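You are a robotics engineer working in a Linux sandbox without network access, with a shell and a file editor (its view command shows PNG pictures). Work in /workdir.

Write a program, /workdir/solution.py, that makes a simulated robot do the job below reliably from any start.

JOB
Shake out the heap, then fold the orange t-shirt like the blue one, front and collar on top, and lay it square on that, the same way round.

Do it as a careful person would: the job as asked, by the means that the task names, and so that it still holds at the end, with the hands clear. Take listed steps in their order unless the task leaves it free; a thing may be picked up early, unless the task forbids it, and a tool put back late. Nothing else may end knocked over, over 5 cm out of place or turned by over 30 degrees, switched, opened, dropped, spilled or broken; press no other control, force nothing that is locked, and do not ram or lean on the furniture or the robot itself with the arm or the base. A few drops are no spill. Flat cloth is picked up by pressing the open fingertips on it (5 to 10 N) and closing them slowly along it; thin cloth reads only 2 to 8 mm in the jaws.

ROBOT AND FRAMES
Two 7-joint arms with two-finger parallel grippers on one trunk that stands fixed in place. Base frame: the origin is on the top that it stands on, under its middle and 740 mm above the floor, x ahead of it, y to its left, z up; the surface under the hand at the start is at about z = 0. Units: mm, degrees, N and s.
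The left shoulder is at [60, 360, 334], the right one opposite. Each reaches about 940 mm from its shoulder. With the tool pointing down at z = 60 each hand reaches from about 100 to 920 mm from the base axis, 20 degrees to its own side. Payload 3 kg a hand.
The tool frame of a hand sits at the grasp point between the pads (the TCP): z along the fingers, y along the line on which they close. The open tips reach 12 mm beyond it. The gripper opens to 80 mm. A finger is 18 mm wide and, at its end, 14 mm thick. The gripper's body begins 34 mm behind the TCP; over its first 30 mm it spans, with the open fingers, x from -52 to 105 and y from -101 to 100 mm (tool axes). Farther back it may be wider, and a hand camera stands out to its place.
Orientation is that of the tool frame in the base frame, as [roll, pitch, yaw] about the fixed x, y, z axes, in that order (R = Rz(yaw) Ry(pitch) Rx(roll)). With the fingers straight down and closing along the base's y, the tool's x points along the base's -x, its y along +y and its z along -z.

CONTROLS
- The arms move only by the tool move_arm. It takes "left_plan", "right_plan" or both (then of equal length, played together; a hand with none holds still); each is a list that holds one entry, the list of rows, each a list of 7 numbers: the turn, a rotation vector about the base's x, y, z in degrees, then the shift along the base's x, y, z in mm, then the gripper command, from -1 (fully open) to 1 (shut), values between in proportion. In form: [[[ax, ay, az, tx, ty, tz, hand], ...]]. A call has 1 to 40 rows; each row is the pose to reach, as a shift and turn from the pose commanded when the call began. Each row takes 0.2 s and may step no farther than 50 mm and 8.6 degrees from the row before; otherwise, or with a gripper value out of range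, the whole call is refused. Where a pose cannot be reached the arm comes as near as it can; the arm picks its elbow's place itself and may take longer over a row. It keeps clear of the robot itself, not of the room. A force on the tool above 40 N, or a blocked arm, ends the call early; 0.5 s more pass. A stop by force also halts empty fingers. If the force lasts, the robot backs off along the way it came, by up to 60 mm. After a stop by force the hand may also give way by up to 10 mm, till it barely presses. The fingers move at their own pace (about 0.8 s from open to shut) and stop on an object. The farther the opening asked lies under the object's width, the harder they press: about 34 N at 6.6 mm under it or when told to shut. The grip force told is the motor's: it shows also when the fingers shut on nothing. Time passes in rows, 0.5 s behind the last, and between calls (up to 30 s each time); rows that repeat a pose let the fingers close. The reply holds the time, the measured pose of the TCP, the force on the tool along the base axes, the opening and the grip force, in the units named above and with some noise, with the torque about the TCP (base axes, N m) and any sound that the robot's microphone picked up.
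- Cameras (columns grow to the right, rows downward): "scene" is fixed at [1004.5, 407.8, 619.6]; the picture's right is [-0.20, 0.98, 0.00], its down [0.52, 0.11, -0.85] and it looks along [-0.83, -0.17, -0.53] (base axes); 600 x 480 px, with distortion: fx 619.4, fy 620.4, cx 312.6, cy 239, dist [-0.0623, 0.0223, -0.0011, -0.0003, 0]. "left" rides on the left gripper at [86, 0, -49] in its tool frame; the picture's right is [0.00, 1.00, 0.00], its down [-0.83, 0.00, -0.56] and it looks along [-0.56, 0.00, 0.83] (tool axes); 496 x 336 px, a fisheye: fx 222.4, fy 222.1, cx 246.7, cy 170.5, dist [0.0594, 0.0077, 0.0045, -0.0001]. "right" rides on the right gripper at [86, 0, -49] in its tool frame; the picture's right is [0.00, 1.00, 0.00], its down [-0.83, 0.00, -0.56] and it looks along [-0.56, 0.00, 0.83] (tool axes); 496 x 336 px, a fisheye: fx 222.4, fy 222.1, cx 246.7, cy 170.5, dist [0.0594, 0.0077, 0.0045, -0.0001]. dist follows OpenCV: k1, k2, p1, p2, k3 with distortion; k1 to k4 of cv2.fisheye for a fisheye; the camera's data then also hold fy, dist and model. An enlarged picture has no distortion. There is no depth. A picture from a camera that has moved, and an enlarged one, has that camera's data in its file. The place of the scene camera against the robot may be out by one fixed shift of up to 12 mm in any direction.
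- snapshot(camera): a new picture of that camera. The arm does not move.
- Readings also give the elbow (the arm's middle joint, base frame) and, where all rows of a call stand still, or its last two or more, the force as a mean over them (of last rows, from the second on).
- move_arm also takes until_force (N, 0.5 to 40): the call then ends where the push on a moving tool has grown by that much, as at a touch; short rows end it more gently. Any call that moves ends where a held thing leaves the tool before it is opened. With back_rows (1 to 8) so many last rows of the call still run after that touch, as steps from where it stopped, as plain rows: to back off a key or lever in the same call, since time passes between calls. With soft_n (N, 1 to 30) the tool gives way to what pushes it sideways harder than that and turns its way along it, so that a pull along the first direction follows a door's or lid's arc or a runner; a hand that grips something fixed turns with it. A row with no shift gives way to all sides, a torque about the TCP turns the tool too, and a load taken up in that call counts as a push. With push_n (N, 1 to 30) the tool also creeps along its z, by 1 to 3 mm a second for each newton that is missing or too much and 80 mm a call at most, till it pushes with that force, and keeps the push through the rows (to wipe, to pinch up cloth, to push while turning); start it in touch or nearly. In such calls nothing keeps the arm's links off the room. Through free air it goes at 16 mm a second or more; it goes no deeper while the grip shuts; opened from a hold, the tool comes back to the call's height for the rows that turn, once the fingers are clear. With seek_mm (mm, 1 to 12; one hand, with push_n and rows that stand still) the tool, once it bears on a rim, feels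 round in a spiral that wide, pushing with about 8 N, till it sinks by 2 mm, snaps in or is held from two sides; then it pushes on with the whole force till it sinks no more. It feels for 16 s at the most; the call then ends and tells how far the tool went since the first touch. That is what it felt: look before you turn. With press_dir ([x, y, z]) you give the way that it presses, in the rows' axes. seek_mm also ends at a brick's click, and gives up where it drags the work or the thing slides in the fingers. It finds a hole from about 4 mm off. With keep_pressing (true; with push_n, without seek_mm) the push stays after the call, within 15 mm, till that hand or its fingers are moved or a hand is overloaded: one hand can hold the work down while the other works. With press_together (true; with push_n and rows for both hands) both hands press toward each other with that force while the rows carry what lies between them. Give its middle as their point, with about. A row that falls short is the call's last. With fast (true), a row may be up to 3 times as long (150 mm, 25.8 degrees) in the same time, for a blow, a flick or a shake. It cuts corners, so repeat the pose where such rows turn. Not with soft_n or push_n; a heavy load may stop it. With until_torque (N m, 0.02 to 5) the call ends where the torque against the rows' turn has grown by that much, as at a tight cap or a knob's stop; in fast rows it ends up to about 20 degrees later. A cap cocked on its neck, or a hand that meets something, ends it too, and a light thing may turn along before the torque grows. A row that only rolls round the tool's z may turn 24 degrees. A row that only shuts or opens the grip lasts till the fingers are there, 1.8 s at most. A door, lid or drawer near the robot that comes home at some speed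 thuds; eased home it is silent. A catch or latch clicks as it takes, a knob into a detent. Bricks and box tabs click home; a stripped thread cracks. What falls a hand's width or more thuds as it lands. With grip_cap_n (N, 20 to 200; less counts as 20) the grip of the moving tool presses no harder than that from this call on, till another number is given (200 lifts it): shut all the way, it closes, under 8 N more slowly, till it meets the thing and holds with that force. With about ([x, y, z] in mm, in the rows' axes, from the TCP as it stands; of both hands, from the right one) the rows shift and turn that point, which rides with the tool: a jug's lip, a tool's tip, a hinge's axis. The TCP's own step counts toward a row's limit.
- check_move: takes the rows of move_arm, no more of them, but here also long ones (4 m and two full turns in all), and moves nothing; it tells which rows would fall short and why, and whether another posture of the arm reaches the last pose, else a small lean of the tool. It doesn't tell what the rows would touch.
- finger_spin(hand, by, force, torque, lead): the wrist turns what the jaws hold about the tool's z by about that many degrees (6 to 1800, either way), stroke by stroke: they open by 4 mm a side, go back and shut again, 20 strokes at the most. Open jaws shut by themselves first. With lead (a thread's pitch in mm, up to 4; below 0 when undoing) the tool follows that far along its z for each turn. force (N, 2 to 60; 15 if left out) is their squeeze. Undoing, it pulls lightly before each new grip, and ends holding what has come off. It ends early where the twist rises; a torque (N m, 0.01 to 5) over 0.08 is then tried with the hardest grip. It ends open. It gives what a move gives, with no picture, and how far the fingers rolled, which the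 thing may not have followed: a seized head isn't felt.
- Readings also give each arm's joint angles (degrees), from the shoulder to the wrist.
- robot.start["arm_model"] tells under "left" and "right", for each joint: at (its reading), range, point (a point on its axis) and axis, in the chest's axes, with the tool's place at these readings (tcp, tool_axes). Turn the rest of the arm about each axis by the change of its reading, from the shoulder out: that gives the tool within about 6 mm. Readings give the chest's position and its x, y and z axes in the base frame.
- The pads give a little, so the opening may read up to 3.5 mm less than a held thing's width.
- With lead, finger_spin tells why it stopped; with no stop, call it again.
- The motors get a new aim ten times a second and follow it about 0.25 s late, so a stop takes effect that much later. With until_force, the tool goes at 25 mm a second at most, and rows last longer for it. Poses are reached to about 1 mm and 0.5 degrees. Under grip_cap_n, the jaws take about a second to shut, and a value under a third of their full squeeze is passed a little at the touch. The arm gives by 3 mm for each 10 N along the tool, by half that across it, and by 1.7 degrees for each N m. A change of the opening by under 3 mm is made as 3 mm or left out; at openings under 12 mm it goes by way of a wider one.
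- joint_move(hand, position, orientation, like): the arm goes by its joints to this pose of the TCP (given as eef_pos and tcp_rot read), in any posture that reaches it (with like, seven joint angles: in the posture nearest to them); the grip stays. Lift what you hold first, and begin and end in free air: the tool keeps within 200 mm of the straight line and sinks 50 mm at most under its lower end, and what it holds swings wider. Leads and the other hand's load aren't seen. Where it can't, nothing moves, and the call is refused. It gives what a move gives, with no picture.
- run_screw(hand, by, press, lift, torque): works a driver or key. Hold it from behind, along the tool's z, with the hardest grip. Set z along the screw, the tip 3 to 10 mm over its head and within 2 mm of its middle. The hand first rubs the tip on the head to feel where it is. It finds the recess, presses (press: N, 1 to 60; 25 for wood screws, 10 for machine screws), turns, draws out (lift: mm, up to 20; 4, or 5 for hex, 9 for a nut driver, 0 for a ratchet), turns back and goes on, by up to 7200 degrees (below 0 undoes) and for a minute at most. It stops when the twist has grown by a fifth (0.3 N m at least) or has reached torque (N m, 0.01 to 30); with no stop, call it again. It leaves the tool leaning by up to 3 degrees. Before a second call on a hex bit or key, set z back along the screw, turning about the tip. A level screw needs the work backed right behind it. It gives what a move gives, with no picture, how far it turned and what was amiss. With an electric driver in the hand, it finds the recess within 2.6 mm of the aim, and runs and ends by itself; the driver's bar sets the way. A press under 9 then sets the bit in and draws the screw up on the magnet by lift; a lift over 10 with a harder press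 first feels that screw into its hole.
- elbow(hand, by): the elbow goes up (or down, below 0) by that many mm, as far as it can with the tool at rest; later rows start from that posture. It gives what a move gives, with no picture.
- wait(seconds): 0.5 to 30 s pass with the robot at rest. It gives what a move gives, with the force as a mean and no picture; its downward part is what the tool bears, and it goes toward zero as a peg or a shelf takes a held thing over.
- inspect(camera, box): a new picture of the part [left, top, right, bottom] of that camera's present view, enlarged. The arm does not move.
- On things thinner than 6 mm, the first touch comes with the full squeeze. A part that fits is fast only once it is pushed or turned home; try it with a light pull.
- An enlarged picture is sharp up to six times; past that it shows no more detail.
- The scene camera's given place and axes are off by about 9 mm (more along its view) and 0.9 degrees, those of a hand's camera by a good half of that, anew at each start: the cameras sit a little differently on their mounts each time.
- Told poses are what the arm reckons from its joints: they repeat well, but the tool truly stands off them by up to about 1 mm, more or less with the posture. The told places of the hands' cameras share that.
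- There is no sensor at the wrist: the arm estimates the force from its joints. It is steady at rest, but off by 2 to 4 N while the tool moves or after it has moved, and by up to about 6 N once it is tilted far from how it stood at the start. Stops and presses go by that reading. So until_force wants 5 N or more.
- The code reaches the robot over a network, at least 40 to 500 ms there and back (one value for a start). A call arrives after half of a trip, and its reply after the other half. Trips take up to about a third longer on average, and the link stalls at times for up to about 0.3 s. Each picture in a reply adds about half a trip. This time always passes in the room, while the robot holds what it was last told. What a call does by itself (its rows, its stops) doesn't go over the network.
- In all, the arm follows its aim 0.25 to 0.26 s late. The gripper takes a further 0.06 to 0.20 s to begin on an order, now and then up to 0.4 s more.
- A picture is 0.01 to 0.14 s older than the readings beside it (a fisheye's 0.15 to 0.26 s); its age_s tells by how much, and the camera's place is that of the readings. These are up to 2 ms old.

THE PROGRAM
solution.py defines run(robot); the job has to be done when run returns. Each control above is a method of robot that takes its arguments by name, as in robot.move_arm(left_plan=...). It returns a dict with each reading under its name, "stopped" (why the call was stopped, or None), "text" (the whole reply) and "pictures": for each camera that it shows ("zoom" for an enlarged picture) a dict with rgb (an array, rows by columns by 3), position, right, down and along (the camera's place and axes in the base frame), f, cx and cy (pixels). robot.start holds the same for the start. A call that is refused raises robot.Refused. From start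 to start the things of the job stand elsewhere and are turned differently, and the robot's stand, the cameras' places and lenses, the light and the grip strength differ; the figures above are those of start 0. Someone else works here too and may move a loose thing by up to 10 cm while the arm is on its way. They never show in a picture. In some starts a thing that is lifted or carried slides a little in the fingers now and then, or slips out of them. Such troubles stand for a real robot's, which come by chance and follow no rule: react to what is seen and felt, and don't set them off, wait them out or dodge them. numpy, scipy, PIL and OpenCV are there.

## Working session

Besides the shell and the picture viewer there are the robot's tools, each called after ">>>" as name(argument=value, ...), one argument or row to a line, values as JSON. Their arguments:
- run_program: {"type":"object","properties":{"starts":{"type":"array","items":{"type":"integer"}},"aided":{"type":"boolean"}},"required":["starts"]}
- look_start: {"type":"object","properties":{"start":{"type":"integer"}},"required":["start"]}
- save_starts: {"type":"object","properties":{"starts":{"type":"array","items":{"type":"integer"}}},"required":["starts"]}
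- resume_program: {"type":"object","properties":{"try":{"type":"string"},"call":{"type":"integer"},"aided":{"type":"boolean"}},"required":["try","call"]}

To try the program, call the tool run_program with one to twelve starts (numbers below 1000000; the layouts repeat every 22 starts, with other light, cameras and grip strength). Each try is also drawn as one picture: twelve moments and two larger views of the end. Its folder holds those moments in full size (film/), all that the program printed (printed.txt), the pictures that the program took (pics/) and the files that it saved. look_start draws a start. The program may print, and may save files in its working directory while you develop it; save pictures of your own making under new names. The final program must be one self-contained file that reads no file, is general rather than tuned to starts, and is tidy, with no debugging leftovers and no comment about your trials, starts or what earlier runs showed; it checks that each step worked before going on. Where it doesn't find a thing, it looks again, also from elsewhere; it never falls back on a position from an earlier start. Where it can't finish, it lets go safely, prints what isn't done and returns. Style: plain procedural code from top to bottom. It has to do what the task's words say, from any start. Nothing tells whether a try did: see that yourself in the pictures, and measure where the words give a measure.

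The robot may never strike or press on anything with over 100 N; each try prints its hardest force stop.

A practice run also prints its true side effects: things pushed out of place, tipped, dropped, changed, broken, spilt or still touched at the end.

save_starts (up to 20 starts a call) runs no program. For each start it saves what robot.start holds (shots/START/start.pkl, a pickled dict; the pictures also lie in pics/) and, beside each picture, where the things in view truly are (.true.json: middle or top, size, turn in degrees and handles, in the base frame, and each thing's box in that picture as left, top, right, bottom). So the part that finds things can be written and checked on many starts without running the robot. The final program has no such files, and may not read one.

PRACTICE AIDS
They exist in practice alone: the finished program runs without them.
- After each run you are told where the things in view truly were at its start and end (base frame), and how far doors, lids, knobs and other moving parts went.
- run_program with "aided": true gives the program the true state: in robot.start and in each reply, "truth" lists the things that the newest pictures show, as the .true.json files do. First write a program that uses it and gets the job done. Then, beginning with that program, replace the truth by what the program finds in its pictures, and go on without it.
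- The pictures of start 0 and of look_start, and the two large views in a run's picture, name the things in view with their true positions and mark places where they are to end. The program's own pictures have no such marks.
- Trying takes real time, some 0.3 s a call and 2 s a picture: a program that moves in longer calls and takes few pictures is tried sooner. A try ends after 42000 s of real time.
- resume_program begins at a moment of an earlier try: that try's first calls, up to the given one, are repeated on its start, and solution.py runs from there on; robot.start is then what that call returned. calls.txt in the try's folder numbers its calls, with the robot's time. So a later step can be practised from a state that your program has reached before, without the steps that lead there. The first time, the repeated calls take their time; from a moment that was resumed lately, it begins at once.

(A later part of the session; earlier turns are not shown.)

View /tmp/m.png

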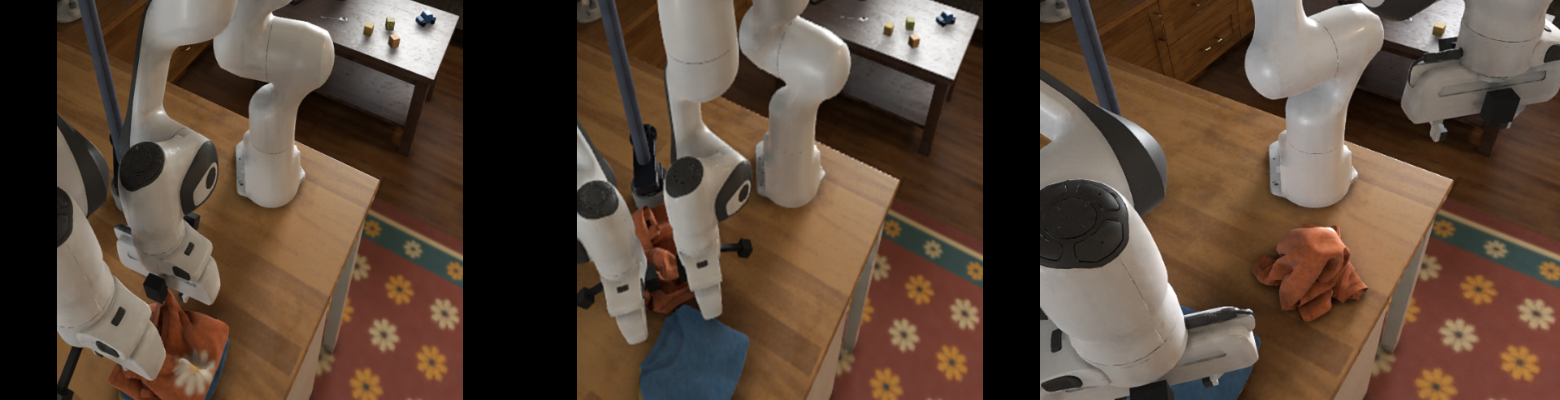

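```bash
cd /workdir && wc -l dev/parts/*.py && cat build.sh mockall.sh
```

```text
  118 dev/parts/1_head.py
  176 dev/parts/2_arms.py
  357 dev/parts/3_sight.py
  140 dev/parts/4_cloth.py
  187 dev/parts/5_spread.py
  201 dev/parts/6_fold.py
 1179 total
#!/bin/bash
cd /workdir; cat dev/parts/[1-6]_*.py > dev/core.py; cat dev/core.py dev/hooks.py "$@" > solution.py; python3 -m py_compile solution.py && wc -l dev/core.py
#!/bin/bash
cd /workdir
for f in ${FACES:-0 1}; do for l in ${@:-0 1 2 3 5 6 7 9 10 12 14 19}; do echo "$l $f"; done; done | xargs -P2 -L1 sh -c 'timeout 500 python3 dev/mock3.py $0 $1 > /tmp/mock_$0_$1.txt 2>&1'
for f in ${FACES:-0 1}; do for l in ${@:-0 1 2 3 5 6 7 9 10 12 14 19}; do echo "== $l $f: $(grep -o 'step=[a-zX]*' /tmp/mock_${l}_$f.txt | cut -c6- | tr '\n' ' ') $(grep ^end /tmp/mock_${l}_$f.txt)"; grep -E '!!|broken|Error|Not done|letting' /tmp/mock_${l}_$f.txt | cut -c1-170 | uniq | head -4; done; done
```

```bash
cd /workdir && cat dev/parts/1_head.py dev/parts/2_*.py
```

```text
"""Shakes out the orange t-shirt, folds it like the blue one and lays it square on that.

The shirt is passed from tip to tip till it hangs by its sleeves, then laid face down by its hem. Its
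sleeves are folded in, it is lifted by the shoulders and laid onto the pile in an S, front and collar
on top. Every step is chosen from a new picture, so a step that failed is simply done again.

Places on the table are complex numbers, x + iy in mm. A frame is a pair (origin, direction).
A pose of a hand is [x, y, z, yaw, lean x, lean y, opening]: at yaw 0 the fingers close along y with
the camera on the robot's side, and the wrist leans by so many degrees toward x and y.
"""
import cv2
import numpy as np
from scipy.optimize import least_squares
from scipy.spatial import ConvexHull
from scipy.spatial.transform import Rotation

HANDS = ("left", "right")
OTHER = {"left": "right", "right": "left"}
SIDE = {"left": 1, "right": -1}
SHOULDER = {"left": 60 + 360j, "right": 60 - 360j}
SHOULDER_Z, UPPER_ARM, FOREARM = 334, 327, 393
CAMERA = np.array([86.0, 0, -49])
PARK = {h: np.array([380, 640 * SIDE[h], 340, -50 * SIDE[h], 0, 0, 80.0]) for h in HANDS}
# Balls (x, y, z, radius) that enclose a hand, in its tool frame, and the trunk, in the base frame.
HAND_BALLS = np.array([[0, y, -68, 36] for y in (-70, -35, 0, 35, 70)]
                      + [[0, 0, z, r] for z, r in ((-120, 50), (-165, 52), (-207, 58), (-245, 52))]
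                      + [[86, 0, -52, 27], [0, 30, -15, 20], [0, -30, -15, 20]], float)
TRUNK_BALLS = np.array([[0, 0, z, 55 if z < 160 else 25] for z in range(30, 800, 55)], float)
# The lowest points of a shut hand, and the way in which they move as it opens.
UNDERSIDE = np.array([[0, -14, 12], [0, 14, 12], [100, 0, -34]] + [[x, y, -36] for x in (-25, 25) for y in (-90, -45, 45, 90)])
JAWS = np.sign(UNDERSIDE) * [0, 1, 0] * (UNDERSIDE[:, 2:] > 0)
# At this height of the tool its fingertips press on thin cloth but just miss the bare table.
PINCH_Z = 13.4

# Half outlines: the real part runs toward the collar, the imaginary part to the side.
TOP = [-13, -1 + 46j, -27 + 100j, -42 + 140j, -58 + 170j]
SLEEVE = [-100 + 218j, -170 + 185j, -168 + 146j]
HEM = [0, 143j, -70 + 143j]
FOLDED = [87, 94 + 43j, 64 + 84j, -84 + 77j, -95]
COLLAR = np.array([70 - 50j, 55 - 39j, 44 - 25j, 38, 44 + 25j, 55 + 39j, 70 + 50j])
FOLD_LINE = 88
GATHER, TWIST, INSET = 22, 0, 31
# How far the shirt hangs down from one tip, from two tips and from its hem.
TIP_DROP, TIPS_DROP, HEM_DROP = 420, 290, 346
TIPS_SPAN, HEM_SPAN = 368, 256
ROUNDS = 40

CELL = 2.5
GRID = np.arange(-100, 950, CELL)[:, None] + 1j * np.arange(-850, 850, CELL)

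now = {}
scene = {}


# ---------------------------------------------------------------- plane geometry

def unit(v):
    return v / (np.abs(v) + 1e-9)


def heading(degrees):
    return np.exp(1j * np.radians(degrees))


def pair_angle(v):
    """Direction of v in degrees, counted so that 90 (from the right hand to the left) is the middle."""
    return (np.angle(v, deg=True) + 90) % 360 - 90


def over(x):
    return np.maximum(x, 0)


def place(frame, local):
    return frame[0] + frame[1] * local


def local(frame, p):
    return (p - frame[0]) / frame[1]


def in_space(p, z):
    return np.stack(np.broadcast_arrays(np.real(p), np.imag(p), z), -1)


def flat(xy):
    return xy[..., 0] + 1j * xy[..., 1]


def length(v):
    return np.linalg.norm(v, axis=-1, keepdims=True) + 1e-9


def mirrored(half):
    """The whole outline, from the end of one half round to the end of the other."""
    half = np.array(half, complex)
    return np.r_[half[half.imag > 0][::-1].conj(), half]


def convex_sides(corners):
    sides = ConvexHull(np.c_[corners.real, corners.imag]).equations
    return flat(sides), -sides[:, 2]


def outside(sides, p):
    """How far p lies outside a convex shape (below 0: inside)."""
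    return ((np.asarray(p)[..., None] * sides[0].conj()).real - sides[1]).max(-1)


def off_pile(p):
    return outside(convex_sides(place(scene["pile"], mirrored(FOLDED))), p)


def height(p, slope=45):
    """Height of what cloth at p lies on; beside the pile it slopes down to the table."""
    return scene["pile_top"] * np.clip(1 - off_pile(p) / slope, 0, 1)


# ---------------------------------------------------------------- the arms

def pose(p, z, yaw, lean=0, opening=0):
    return np.stack(np.broadcast_arrays(np.real(p), np.imag(p), z, yaw, np.real(lean), np.imag(lean), opening), -1) * 1.0


def lean_of(poses):
    return flat(poses[..., 4:])


def leaning(lean):
    return Rotation.from_rotvec(in_space(1j * lean, 0).reshape(-1, 3), degrees=True)


def tool_axes(poses):
    """The tool's x, y and z as rows."""
    yaw = heading(poses[..., 3])
    upright = np.stack([in_space(-yaw, 0), in_space(1j * yaw, 0), in_space(0 * yaw, -1)], -2)
    return upright @ leaning(lean_of(poses)).inv().as_matrix().reshape(upright.shape)


def turn_of(poses):
    return Rotation.from_matrix(tool_axes(poses).swapaxes(-1, -2))


def across(v, axis):
    v = v - (v * axis).sum(-1, keepdims=True) * axis
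    return v / length(v)


def wrist(h, poses):
    """The wrist's middle and the flange, as seen from the shoulder."""
    slant = heading(abs(lean_of(poses)))
    up = in_space(unit(lean_of(poses)) * slant.imag, slant.real)
    flange = poses[..., :3] + 210 * up - in_space(SHOULDER[h], SHOULDER_Z)
    return flange - 88 * across(flange, up), flange


def leaned(h, poses):
    """The poses, leaning just enough to keep the wrist in easy reach; near the table the jaws stay level."""
    tried = np.repeat(poses[..., None, :], 28, -2)
    radial, yaw, free = flat(tried) - SHOULDER[h], heading(tried[..., 3]), 1.5 * over(tried[..., 2] - 20)
    lean = lean_of(tried) + np.arange(0, 56, 2) * np.where(abs(radial) < 450, unit(unit(radial) + 2), -unit(radial))
    lean = np.clip((lean / yaw).real, -12 - free, 24 + free) + 1j * np.clip((lean / yaw).imag, -free, free)
    tried[..., 4], tried[..., 5] = (lean * yaw).real, (lean * yaw).imag
    middle, flange = wrist(h, tried)
    strain = over(228 - length(middle)[..., 0]) + over(length(middle)[..., 0] - 690) + over(265 - abs(flat(flange)))
    return np.take_along_axis(tried, strain.round().argmin(-1)[..., None, None], -2)[..., 0, :]


def arm_balls(h, poses):
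    w = wrist(h, poses)[0]
    reach = length(w)
    along = (UPPER_ARM**2 + reach**2 - FOREARM**2) / (2 * reach)
    elbow = w / reach * along + across(np.eye(3)[2], w / reach) * np.sqrt(over(UPPER_ARM**2 - along**2))
    links = [elbow + (w - elbow) * k for k in np.linspace(0, 1, 6)] + [elbow * k for k in (0, 0.35, 0.7)]
    links += [0 * w - [0, 0, down] for down in (90, 180, 270)]
    centres = np.concatenate([poses[..., None, :3] + HAND_BALLS[:, :3] @ tool_axes(poses),
                              np.stack(links, -2) + in_space(SHOULDER[h], SHOULDER_Z)], -2)
    return centres, np.r_[HAND_BALLS[:, 3], 84, 84, 80, 76, 70, 66, [70] * 3, 80, 80, 90]


def clearance(a, b):
    apart = np.linalg.norm(a[0][..., :, None, :] - b[0][..., None, :, :], axis=-1)
    return (apart - a[1][:, None] - b[1]).min((-1, -2))


def shut_hands():
    return [h for h in HANDS if now[h][6] == 0]


def room(poses, others=None):
    """The least margin, in mm, of these poses to the arms' limits, the trunk, the pile and each other.

    Unless others tells where it is, a hand without poses is taken to hold still if shut, else to park.
    """
    others = others or {**PARK, **{h: now[h] for h in shut_hands()}}
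    poses = {h: leaned(h, p) for h, p in poses.items()}
    balls = {h: arm_balls(h, poses.get(h, others[h])) for h in HANDS}
    margins = [clearance(balls["left"], balls["right"])]
    for h, p in poses.items():
        middle, flange = wrist(h, p)
        reach = length(middle)[..., 0]
        twist = SIDE[h] * (np.angle(flat(flange), deg=True) - p[..., 3]) - 45
        margins += [2 * (reach - 214), 2 * (706 - reach), 3 * (155 - abs(twist)),
                    clearance(balls[h], (TRUNK_BALLS[:, :3], TRUNK_BALLS[:, 3])) - 8]
        if "pile" in scene:
            low = p[..., None, :3] + (UNDERSIDE + JAWS * p[..., None, 6:] / 2) @ tool_axes(p)
            margins.append(8 * (low[..., 2] - height(flat(low), 5) + 2).min(-1))
    return np.min(np.broadcast_arrays(*margins), 0)


def take_bearings(hands):
    """Takes the measured poses as those from which the next rows are counted."""
    for h in hands:
        side, _, fingers = Rotation.from_euler("xyz", now["reply"][h + "_tcp_rot"], degrees=True).as_matrix().T
        lean = -unit(flat(fingers)) * np.degrees(np.arctan2(abs(flat(fingers)), -fingers[2]))
        middle = -90 * SIDE[h]
        yaw = middle + np.angle(-flat(leaning(-lean).apply(side)[0]) / heading(middle), deg=True)
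        opening = min(now["reply"][h + "_opening"], 80)
        now[h] = np.r_[now["reply"][h + "_eef_pos"], yaw, lean.real, lean.imag, opening * (opening > 20)]


def rows_through(ways, speed):
    """Rows from the present poses through the waypoints, in steps of at most speed mm."""
    stops = {h: np.vstack([now[h], leaned(h, np.array(way, ndmin=2))]) for h, way in ways.items()}
    legs = np.array([np.diff(s, axis=0) for s in stops.values()])
    need = np.maximum(length(legs[..., :3]) / speed, length(legs[..., 3:6]) / (speed / 6))
    counts = np.ceil(need.max(0)[:, 0]).astype(int)
    rows = {}
    for h, s in stops.items():
        rows[h] = np.vstack([np.linspace(a, b, n + 1)[1:] for a, b, n in zip(s, s[1:], counts)])
        rows[h][:, 6] = np.repeat(s[1:, 6], counts)
    return rows


def go(ways, speed=45, may_stop=False, **options):
    """Moves the hands through their waypoints; raises RuntimeError where that does not come off."""
    rows = rows_through(rows_through(ways, speed), speed * 1.08)
    if room(rows, now).min() < min(-8, room({h: now[h] for h in rows}, now) - 2):
        raise RuntimeError("no room for the move")
    for first in range(0, len(next(iter(rows.values()))), 40):
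        plans = {}
        for h in rows:
            part = rows[h][first:first + 40]
            turns = (turn_of(part) * turn_of(now[h]).inv()).as_rotvec(degrees=True)
            plans[h + "_plan"] = [np.c_[turns, part[:, :3] - now[h][:3], 1 - part[:, 6] / 40].tolist()]
        now["reply"] = reply = now["robot"].move_arm(**plans, **options, fast=speed > 45)
        now.update({h: rows[h][:first + 40][-1] for h in rows})
        if reply["stopped"] or any(length(now[h][:3] - reply[h + "_eef_pos"]) > 12 for h in rows):
            take_bearings(rows)
            if not may_stop:
                raise RuntimeError(reply["stopped"] or "a hand fell short")


def arc(h, start, goal):
    """Waypoints that lead round the arm's own shoulder, well above the table."""
    way = np.linspace(start, goal, 4 + int(length((goal - start)[:4])[0] / 60))
    ends = flat(way[[0, -1]]) - SHOULDER[h]
    p = SHOULDER[h] + np.linspace(*abs(ends), len(way)) * np.exp(1j * np.linspace(*np.angle(ends), len(way)))
    return np.vstack([pose(p, np.maximum(way[:, 2], 150), way[:, 3], lean_of(way), goal[6])[1:-1], goal])


def swing(h, goal):
    """Takes an empty hand to this pose by its joints, with the elbow straight above the arm."""
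    w, flange = wrist(h, goal)
    reach, bearing = length(w)[0], np.angle(flat(flange), deg=True)
    raised = np.degrees(np.arcsin(w[2] / reach) + np.arccos((UPPER_ARM**2 + reach**2 - FOREARM**2) / (2 * UPPER_ARM * reach)))
    bend = 206.7 - np.degrees(np.arccos((UPPER_ARM**2 + FOREARM**2 - reach**2) / (2 * UPPER_ARM * FOREARM)))
    joints = np.array([-SIDE[h] * bearing, 75.4 - raised, 0, bend, 0, 104.6 + raised - bend, SIDE[h] * (goal[3] - bearing)])
    try:
        now["reply"] = now["robot"].joint_move(hand=h, position=goal[:3].tolist(), like=joints.tolist(),
                                               orientation=turn_of(goal).as_euler("xyz", degrees=True).tolist())
    except now["robot"].Refused:
        return go({h: arc(h, now[h], goal)}, 100)
    take_bearings([h])
    if length(now[h][:3] - goal[:3]) > 12:
        raise RuntimeError(now["reply"]["stopped"] or "a hand fell short")


def travel(goals):
    """Takes the empty hands to these poses, in an order that keeps them apart. An empty hand with none parks."""
    def merit(order):
        places, least = dict(now), 25
        for h, goal in order:
            least = min(least, room({h: arc(h, places[h], goal)}, places).min())
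            places[h] = goal
        return least - 3 * len(order)

    moves = [(h, leaned(h, goals.get(h, PARK[h]))) for h in HANDS if h not in shut_hands()]
    moves = [(h, goal) for h, goal in moves if length((goal - now[h])[:6]) > 8]
    orders = [moves, moves[::-1]]
    orders += [[(h, PARK[h]) for h, _ in order[-count:]] + order for order in orders for count in (1, 2)]
    for h, goal in max(orders, key=merit):
        swing(h, goal)
```

```bash
cd /workdir && cat dev/parts/3_*.py
```

```text
# ---------------------------------------------------------------- seeing

def camera_axes(picture):
    return np.array([picture["right"], picture["down"], picture["along"]], float).T


def corrected(picture):
    """The picture with its camera's place and axes put right."""
    error, axes = scene["camera_error"][HANDS.index(picture["hand"])], camera_axes(picture)
    right, down, along = (axes @ Rotation.from_rotvec(error[3:], degrees=True).as_matrix()).T
    return {**picture, "position": picture["position"] + axes @ error[:3], "right": right, "down": down, "along": along}


def from_above(picture, z, grid=GRID):
    """The logarithm of a hand camera's colours at the grid's places; nan where it does not see them."""
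    x, y, depth = np.moveaxis((in_space(grid, z) - picture["position"]) @ camera_axes(picture), -1, 0)
    angle = np.arctan2(np.hypot(x, y), depth)
    spread = angle * np.polyval([*picture["dist"][3::-1], 1], angle**2) / (np.hypot(x, y) + 1e-9)
    u, v = picture["cx"] + picture["f"] * x * spread, picture["cy"] + picture["fy"] * y * spread
    rgb = cv2.GaussianBlur(picture["rgb"].astype("f4"), (0, 0), 0.6)
    colours = np.log(cv2.remap(rgb, u.astype("f4"), v.astype("f4"), cv2.INTER_LINEAR) + 4)
    above_fingers = v < picture["cy"] + 60
    colours[~(above_fingers & (v > 1) & (u > 1) & (u < rgb.shape[1] - 2) & (angle < 1.02))] = np.nan
    return colours


def warmth(colours):
    return colours[..., 0] - colours[..., 2]


def redness(colours):
    return colours[..., 0] - 1.5 * colours[..., 1] + 0.5 * colours[..., 2]


def disc(mm):
    return cv2.getStructuringElement(cv2.MORPH_ELLIPSE, (2 * round(mm / CELL) + 1,) * 2)


def grown(mask, mm):
    return cv2.dilate(mask.astype("u1"), disc(mm)) > 0


def cleaned(mask, mm):
    return cv2.morphologyEx(mask.astype("u1"), cv2.MORPH_OPEN, disc(mm)) > 0


def value_at(image, p):
    cell = (np.asarray(p) - GRID[0, 0]) / CELL
    return image[np.clip(np.rint(cell.real).astype(int), 0, GRID.shape[0] - 1),
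                 np.clip(np.rint(cell.imag).astype(int), 0, GRID.shape[1] - 1)]


def area(mask):
    return mask.sum() * CELL**2


def blobs(mask):
    """The mask's separate parts with their holes filled, the largest first."""
    contours = cv2.findContours(mask.astype("u1"), cv2.RETR_EXTERNAL, cv2.CHAIN_APPROX_NONE)[0]
    return [cv2.drawContours(np.zeros(mask.shape, "u1"), [c], 0, 1, -1) > 0
            for c in sorted(contours, key=cv2.contourArea, reverse=True)[:4]]


def even_outline(corners, smooth=1):
    """Points about 6 mm apart along a closed polygon, with their outward normals."""
    corners = np.r_[corners, corners[0]]
    way = np.r_[0, np.cumsum(abs(np.diff(corners)))]
    points = np.interp(np.linspace(0, way[-1], max(int(way[-1] / 6), 8), endpoint=False), way, corners)
    normals = unit(np.roll(points, -smooth) - np.roll(points, smooth)) / 1j
    return points, normals * np.sign((points.conj() * normals).real.sum())


def outline(mask):
    contour = max(cv2.findContours(mask.astype("u1"), cv2.RETR_EXTERNAL, cv2.CHAIN_APPROX_NONE)[0], key=len)
    points, normals = even_outline(GRID[contour[:, 0, 1], contour[:, 0, 0]], 2)
    return points + normals * CELL / 2, normals


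def pattern(half):
    """The points and normals of a symmetric piece of outline that is open at its near end."""
    corners = mirrored(half)
    points, normals = even_outline(corners)
    return part_of((points, normals), (abs(points.real - corners[-1].real) > 1) | (abs(points.imag) > corners[-1].imag))


def part_of(edge, chosen):
    return edge[0][chosen], edge[1][chosen]


def misfit(edge, model, frame):
    """Distances between seen points (rows) and model points (columns); large where they face apart."""
    facing = (edge[1][:, None] / (model[1] * frame[1])).real
    return abs(edge[0][:, None] - place(frame, model[0])) + 100 * over(0.85 - facing)


def refine(edge, model, frame):
    """Slides and turns the frame till the model lies on the nearest parts of the seen edge."""
    origin, direction = frame
    for reach in (16, 12, 9, 7, 5, 5):
        distances = misfit(edge, model, (origin, direction))
        nearest, weight = distances.argmin(1), np.exp(-(distances.min(1) / reach) ** 2 / 4)
        points, normals = place((origin, direction), model[0][nearest]), model[1][nearest] * direction
        pivot = np.average(points, weights=weight + 1e-9)
        slopes = np.c_[normals.real, normals.imag, (1j * (points - pivot) / normals).real / 100] * weight[:, None]
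        gaps = ((edge[0] - points) / normals).real * weight
        x, y, turn = np.linalg.solve(slopes.T @ slopes + 0.3 * np.eye(3), slopes.T @ gaps)
        origin = pivot + x + 1j * y + (origin - pivot) * np.exp(1j * turn / 100)
        direction = direction * np.exp(1j * turn / 100)
    return origin, direction


def fits(edge, model, directions, count):
    """Frames in which the model lies on much of the seen edge, found by voting."""
    found, middle = [], edge[0].mean()
    for direction in directions:
        i, j = np.nonzero((edge[1][:, None] / (model[1] * direction)).real > 0.96)
        cells = (edge[0][i] - model[0][j] * direction - middle) / 6 + 100 + 100j
        votes = np.histogram2d(cells.real, cells.imag, 200, [[0, 200]] * 2)[0]
        votes = cv2.GaussianBlur(votes, (0, 0), 1)
        x, y = np.unravel_index(votes.argmax(), votes.shape)
        found.append((votes.max(), middle + 6 * (x - 99.5 + 1j * (y - 99.5)), direction))
    peaks = []
    for _, origin, direction in sorted(found, key=lambda f: -f[0]):
        if all(abs(origin - o) + 200 * abs(direction - d) > 60 for o, d in peaks):
            peaks.append((origin, direction))
    return [refine(edge, model, frame) for frame in peaks[:count]]


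def matched(edge, model, frame, tolerance=8):
    """For each model point, how well (0 to 1) the seen edge runs through it."""
    return np.exp(-(over(misfit(edge, model, frame).min(0) - 3) / tolerance) ** 2)


def grain_matches(pictures):
    """Pairs of rays (two picture numbers, two directions in their cameras) that meet the same wood grain."""
    grains = []
    for picture in pictures:
        colours = from_above(picture, 0)
        wood = (warmth(colours) > 0.35) & (redness(colours) < 0.27)
        grey = np.nan_to_num(colours.mean(-1), nan=4)
        grain = cv2.GaussianBlur(grey, (0, 0), 0.5) - cv2.GaussianBlur(grey, (0, 0), 4)
        grain /= np.sqrt(cv2.GaussianBlur(grain**2, (0, 0), 8) + 1e-4)
        wood &= (abs(GRID.real - 380) < 430) & (abs(GRID.imag) < 680)
        grains.append((np.clip(128 + 45 * grain, 0, 255).astype("u1"), ~grown(~wood, 28)))
    pairs = []
    for i, j in zip(*np.triu_indices(len(pictures), 1)):
        both = (grains[i][1] & grains[j][1]).astype("u1")
        spots = cv2.goodFeaturesToTrack(grains[i][0], 150, 0.01, 12, mask=both, blockSize=15)
        for u, v in [] if spots is None else spots[:, 0].astype(int):
            window, patch = grains[j][0][v - 21:v + 22, u - 21:u + 22], grains[i][0][v - 13:v + 14, u - 13:u + 14]
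            score = cv2.matchTemplate(window, patch, cv2.TM_CCOEFF_NORMED)
            a, b = np.unravel_index(score.argmax(), score.shape)
            if score[a, b] < 0.55 or min(a, b) < 1 or max(a, b) > 15:
                continue
            peak = score[a - 1:a + 2, b - 1:b + 2]
            da, db = np.gradient(peak)
            mixed = (da[1, 2] - da[1, 0]) / 2
            bend = [[np.diff(peak[:, 1], 2)[0], mixed], [mixed, np.diff(peak[1], 2)[0]]]
            if np.linalg.eigvalsh(bend).max() < -0.015:
                shift = CELL * flat([a - 8, b - 8] - np.linalg.solve(bend, [da[1, 1], db[1, 1]]))
                rays = [(in_space(p, 0) - pictures[k]["position"]) @ camera_axes(pictures[k])
                        for k, p in ((i, GRID[v, u]), (j, GRID[v, u] + shift))]
                pairs.append([i, j, *rays[0], *rays[1]])
    return np.array(pairs).reshape(-1, 8)


def calibrate(pictures):
    """Finds how the hand cameras sit on their mounts, so that all pictures agree on the table's grain."""
    def disagreement(error, pairs, scale):
        scene["camera_error"] = error.reshape(2, 6)
        views = [corrected(p) for p in pictures]
        places, axes = np.array([v["position"] for v in views]), np.array([camera_axes(v) for v in views])
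        hits = []
        for k, ray in ((pairs[:, 0].astype(int), pairs[:, 2:5]), (pairs[:, 1].astype(int), pairs[:, 5:])):
            ray = np.einsum("nij,nj->ni", axes[k], ray)
            hits.append(places[k, :2] - ray[:, :2] * places[k, 2:] / ray[:, 2:])
        return np.r_[(hits[0] - hits[1]).ravel() / scale, error / np.tile([4, 4, 6, 0.5, 0.5, 0.5], 2)]

    scene["camera_error"] = np.zeros((2, 6))
    for scale in (3, 1):
        pairs = grain_matches([corrected(p) for p in pictures])
        best = least_squares(disagreement, scene["camera_error"].ravel(), loss="cauchy", args=(pairs, scale))
        scene["camera_error"] = best.x.reshape(2, 6)


def median_seen(views):
    """The median over the views that see a place; 0 where none does."""
    views = np.sort(views, 0)
    count = np.isfinite(views).sum(0, keepdims=True)
    middle = [np.take_along_axis(views, k, 0)[0] for k in (over(count - 1) // 2, count // 2)]
    return np.nan_to_num(np.mean(middle, 0))


def find_pile(pictures):
    """Finds the blue shirt, its height from the pictures' parallax and its collar from outline and seam."""
    model, guess = even_outline(mirrored(FOLDED)), 30
    views = [from_above(p, guess) for p in pictures]
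    best = (0.6, None)
    for blob in blobs(cleaned(median_seen([warmth(v) for v in views]) < -0.1, 10)):
        edge = outline(blob)
        for frame in fits(edge, model, heading(np.arange(0, 360, 5)), 1):
            best = max(best, (matched(edge, model, frame).mean(), blob), key=lambda b: b[0])
    if best[1] is None:
        return False
    near = grown(best[1], 25)
    whole = [k for k, v in enumerate(views) if np.isfinite(v[near]).all()
             and 0.85 < area(near & (warmth(v) < -0.1)) / area(best[1]) < 1.2]
    if not whole:
        return False
    slopes, places = [[0, 0, 0.05]], [0.05 * guess]
    for k in whole:
        middle, eye = GRID[near & (warmth(views[k]) < -0.1)].mean(), np.array(pictures[k]["position"])
        lean = (flat(eye) - middle) / (eye[2] - guess)
        slopes += [[1, 0, -lean.real], [0, 1, -lean.imag]]
        places += [(middle - lean * guess).real, (middle - lean * guess).imag]
    x, y, z = np.linalg.lstsq(slopes, places, rcond=None)[0]
    scene["pile_top"] = z + 13
    colours = median_seen([from_above(pictures[k], z + 8) for k in whole])
    edge = outline(blobs(cleaned(near & (warmth(colours) < -0.1), 10))[0])
    grey = cv2.GaussianBlur(colours.mean(-1), (0, 0), 1)

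    def likeness(frame):
        seam = value_at(grey, place(frame, COLLAR - 14)) - value_at(grey, place(frame, COLLAR))
        return matched(edge, model, frame, 4).mean() + 3 * np.median(seam)

    first = fits(edge, model, heading(np.arange(0, 360, 5)), 1)[0]
    scene["pile"] = max((refine(edge, model, (x + 1j * y, first[1] * 1j**k)) for k in range(4)), key=likeness)
    return True


def find_table(pictures):
    """Finds the table's four edges. One that does not show clearly is put just beyond what stands on it."""
    slopes = []
    for colours in (from_above(p, 0) for p in pictures):
        tints = cv2.GaussianBlur(np.dstack([warmth(colours), 2 * redness(colours), colours.mean(-1) / 2]), (0, 0), 1.3)
        slopes.append(np.gradient(tints, CELL, axis=(0, 1)))
    slope = flat(np.moveaxis(median_seen(slopes), 0, -1))
    strength = length(abs(slope))[..., 0]
    steep = strength > 0.002
    weight = np.minimum(strength[steep] / 0.006, 1) * CELL**2 / 12
    slope, points = slope[steep] / strength[steep][:, None], GRID[steep]
    standing = np.r_[list(SHOULDER.values()), place(scene["pile"], mirrored(FOLDED))]

    def edge_toward(normal):
        nearest = (standing / normal).real.max()
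        beyond = (points / normal).real - nearest
        square_on = ((slope / normal).real ** 2).sum(1) ** 2
        lengths = np.bincount((beyond[beyond > 0] / 4).astype(int), (weight * square_on)[beyond > 0], 400)
        lengths = np.convolve(lengths, np.ones(3), "same") - np.convolve(lengths, np.ones(21) / 7, "same")
        return lengths.max(), nearest + (4 * lengths.argmax() + 2 if lengths.max() > 280 else 45)

    def sides(angle):
        return np.array([edge_toward(heading(angle) * 1j**k) for k in range(4)])

    angle = max(np.arange(0, 90, 1.5), key=lambda a: sides(a)[:, 0].sum())
    angle = max(angle + np.arange(-1, 1.1, 0.5), key=lambda a: sides(a)[:, 0].sum())
    scene["table"] = heading(angle) * 1j ** np.arange(4), sides(angle)[:, 1]


def follow_pile(pictures):
    """Keeps the pile's place up to date from as much of its edge as shows."""
    points, normals = [], []
    for picture in pictures:
        colours = from_above(picture, scene["pile_top"] - 5)
        blue = cleaned((warmth(colours) < -0.1) & (abs(GRID - scene["pile"][0]) < 260), 5)
        blue &= outside(scene["table"], GRID) < 20
        for blob in blobs(blue):
            p, n = outline(blob)
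            beside = value_at(colours, p + 9 * n)
            free = (redness(beside) < scene["wood"] + 0.1) & (warmth(beside) > 0.5) & (area(blob) > 1500)
            points, normals = np.r_[points, p[free]], np.r_[normals, n[free]]
    if len(points) > 40:
        edge, model = (points, normals), even_outline(mirrored(FOLDED))
        frames = fits(edge, model, scene["pile"][1] * heading(np.arange(-40, 41, 5)), 1)
        frames.append(refine(edge, model, scene["pile"]))
        shares = [matched(edge, model, frame, 4).mean() for frame in frames]
        if max(shares) > 0.45:
            scene["pile"] = frames[int(shares[1] > shares[0] - 0.1)]


def find_shirt(colours):
    """What a view from above shows of the orange shirt, or None."""
    on_table = (outside(scene["table"], GRID) < -3) & (abs(GRID) > 70)
    for h in HANDS:
        on_table &= abs(GRID - SHOULDER[h]) > 105
    red, warm = (cv2.GaussianBlur(tint(colours), (0, 0), 0.7) for tint in (redness, warmth))
    wood = on_table & (warm > 0.5) & (red < 0.27)
    if area(wood) < 5000:
        return None
    scene["wood"] = np.median(red[wood])
    orange = cleaned(on_table & (red > scene["wood"] + 0.125) & (warm > red + 0.33), 2.5)
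    parts = blobs(orange)
    if not parts or area(parts[0]) < 4000:
        return None
    pale = cleaned((warm < 0.55) & (warm > -0.05) & ~grown(warm < -0.2, 8), 4)
    near = grown(parts[0], 40)
    pale &= near & (outside(convex_sides(GRID[orange & near]), GRID) < 0)
    mask = blobs(orange | grown(pale, 4))[0]
    return {"mask": mask, "edge": outline(mask), "print": GRID[pale & mask], "middle": GRID[mask].mean(),
            "whole": np.isfinite(red[grown(mask, 10)]).all()}


def eye(p, z, yaw, tilt=22):
    """The pose that puts a hand's camera at this place, looking nearly straight down."""
    poses = pose(p, z, yaw, tilt * heading(yaw), 80)
    poses[..., :3] -= CAMERA @ tool_axes(poses)
    return poses


def snap(hands):
    now["robot"].wait(seconds=0.5)
    return [{**now["robot"].snapshot(camera=h)["pictures"][h], "hand": h} for h in hands]


def survey(turn=0):
    """Looks over the whole table from six places; gives the middle of the orange shirt, or None."""
    pictures = []
    for p, z, yaw, tilt in ((400 + 200j, 620, 0, 22), (430 + 400j, 500, -80, 22), (520 + 230j, 520, -165, 30)):
        travel({h: eye(p.real + 1j * SIDE[h] * (p.imag + 2 * turn), z, SIDE[h] * (yaw + turn), tilt) for h in HANDS})
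        pictures += snap(HANDS)
    calibrate(pictures)
    pictures = [corrected(p) for p in pictures]
    if not find_pile(pictures):
        return None
    find_table(pictures)
    shirt = find_shirt(median_seen([from_above(p, 4) for p in pictures]))
    return shirt and shirt["middle"]


def glance(p, z=520):
    """Looks down on p with an empty hand; gives what shows of the shirt, or None."""
    choices = []
    for h in HANDS:
        if h not in shut_hands():
            poses = eye(p, z, -90 * SIDE[h] + np.arange(-120, 121, 15))
            effort = abs(poses[:, 3] - now[h][3]) + abs(p - SHOULDER[h]) - 30 * np.minimum(room({h: poses}), 25)
            effort += 40 * abs(lean_of(leaned(h, poses)) - lean_of(poses))
            choices.append((effort.min(), h, poses[effort.argmin()]))
    _, h, goal = min(choices, key=lambda c: c[0])
    travel({h: goal})
    picture = corrected(snap([h])[0])
    follow_pile([picture])
    shirt = find_shirt(from_above(picture, height(GRID) + 4))
    if shirt:
        scene["shirt"] = shirt["middle"]
    return shirt


def look():
    """Looks at the shirt where it is thought to lie, and again till all of it is in view."""
    for z in (540, 580, 620):
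        shirt = glance(scene["shirt"], z)
        if shirt and shirt["whole"]:
            break
    return shirt
```

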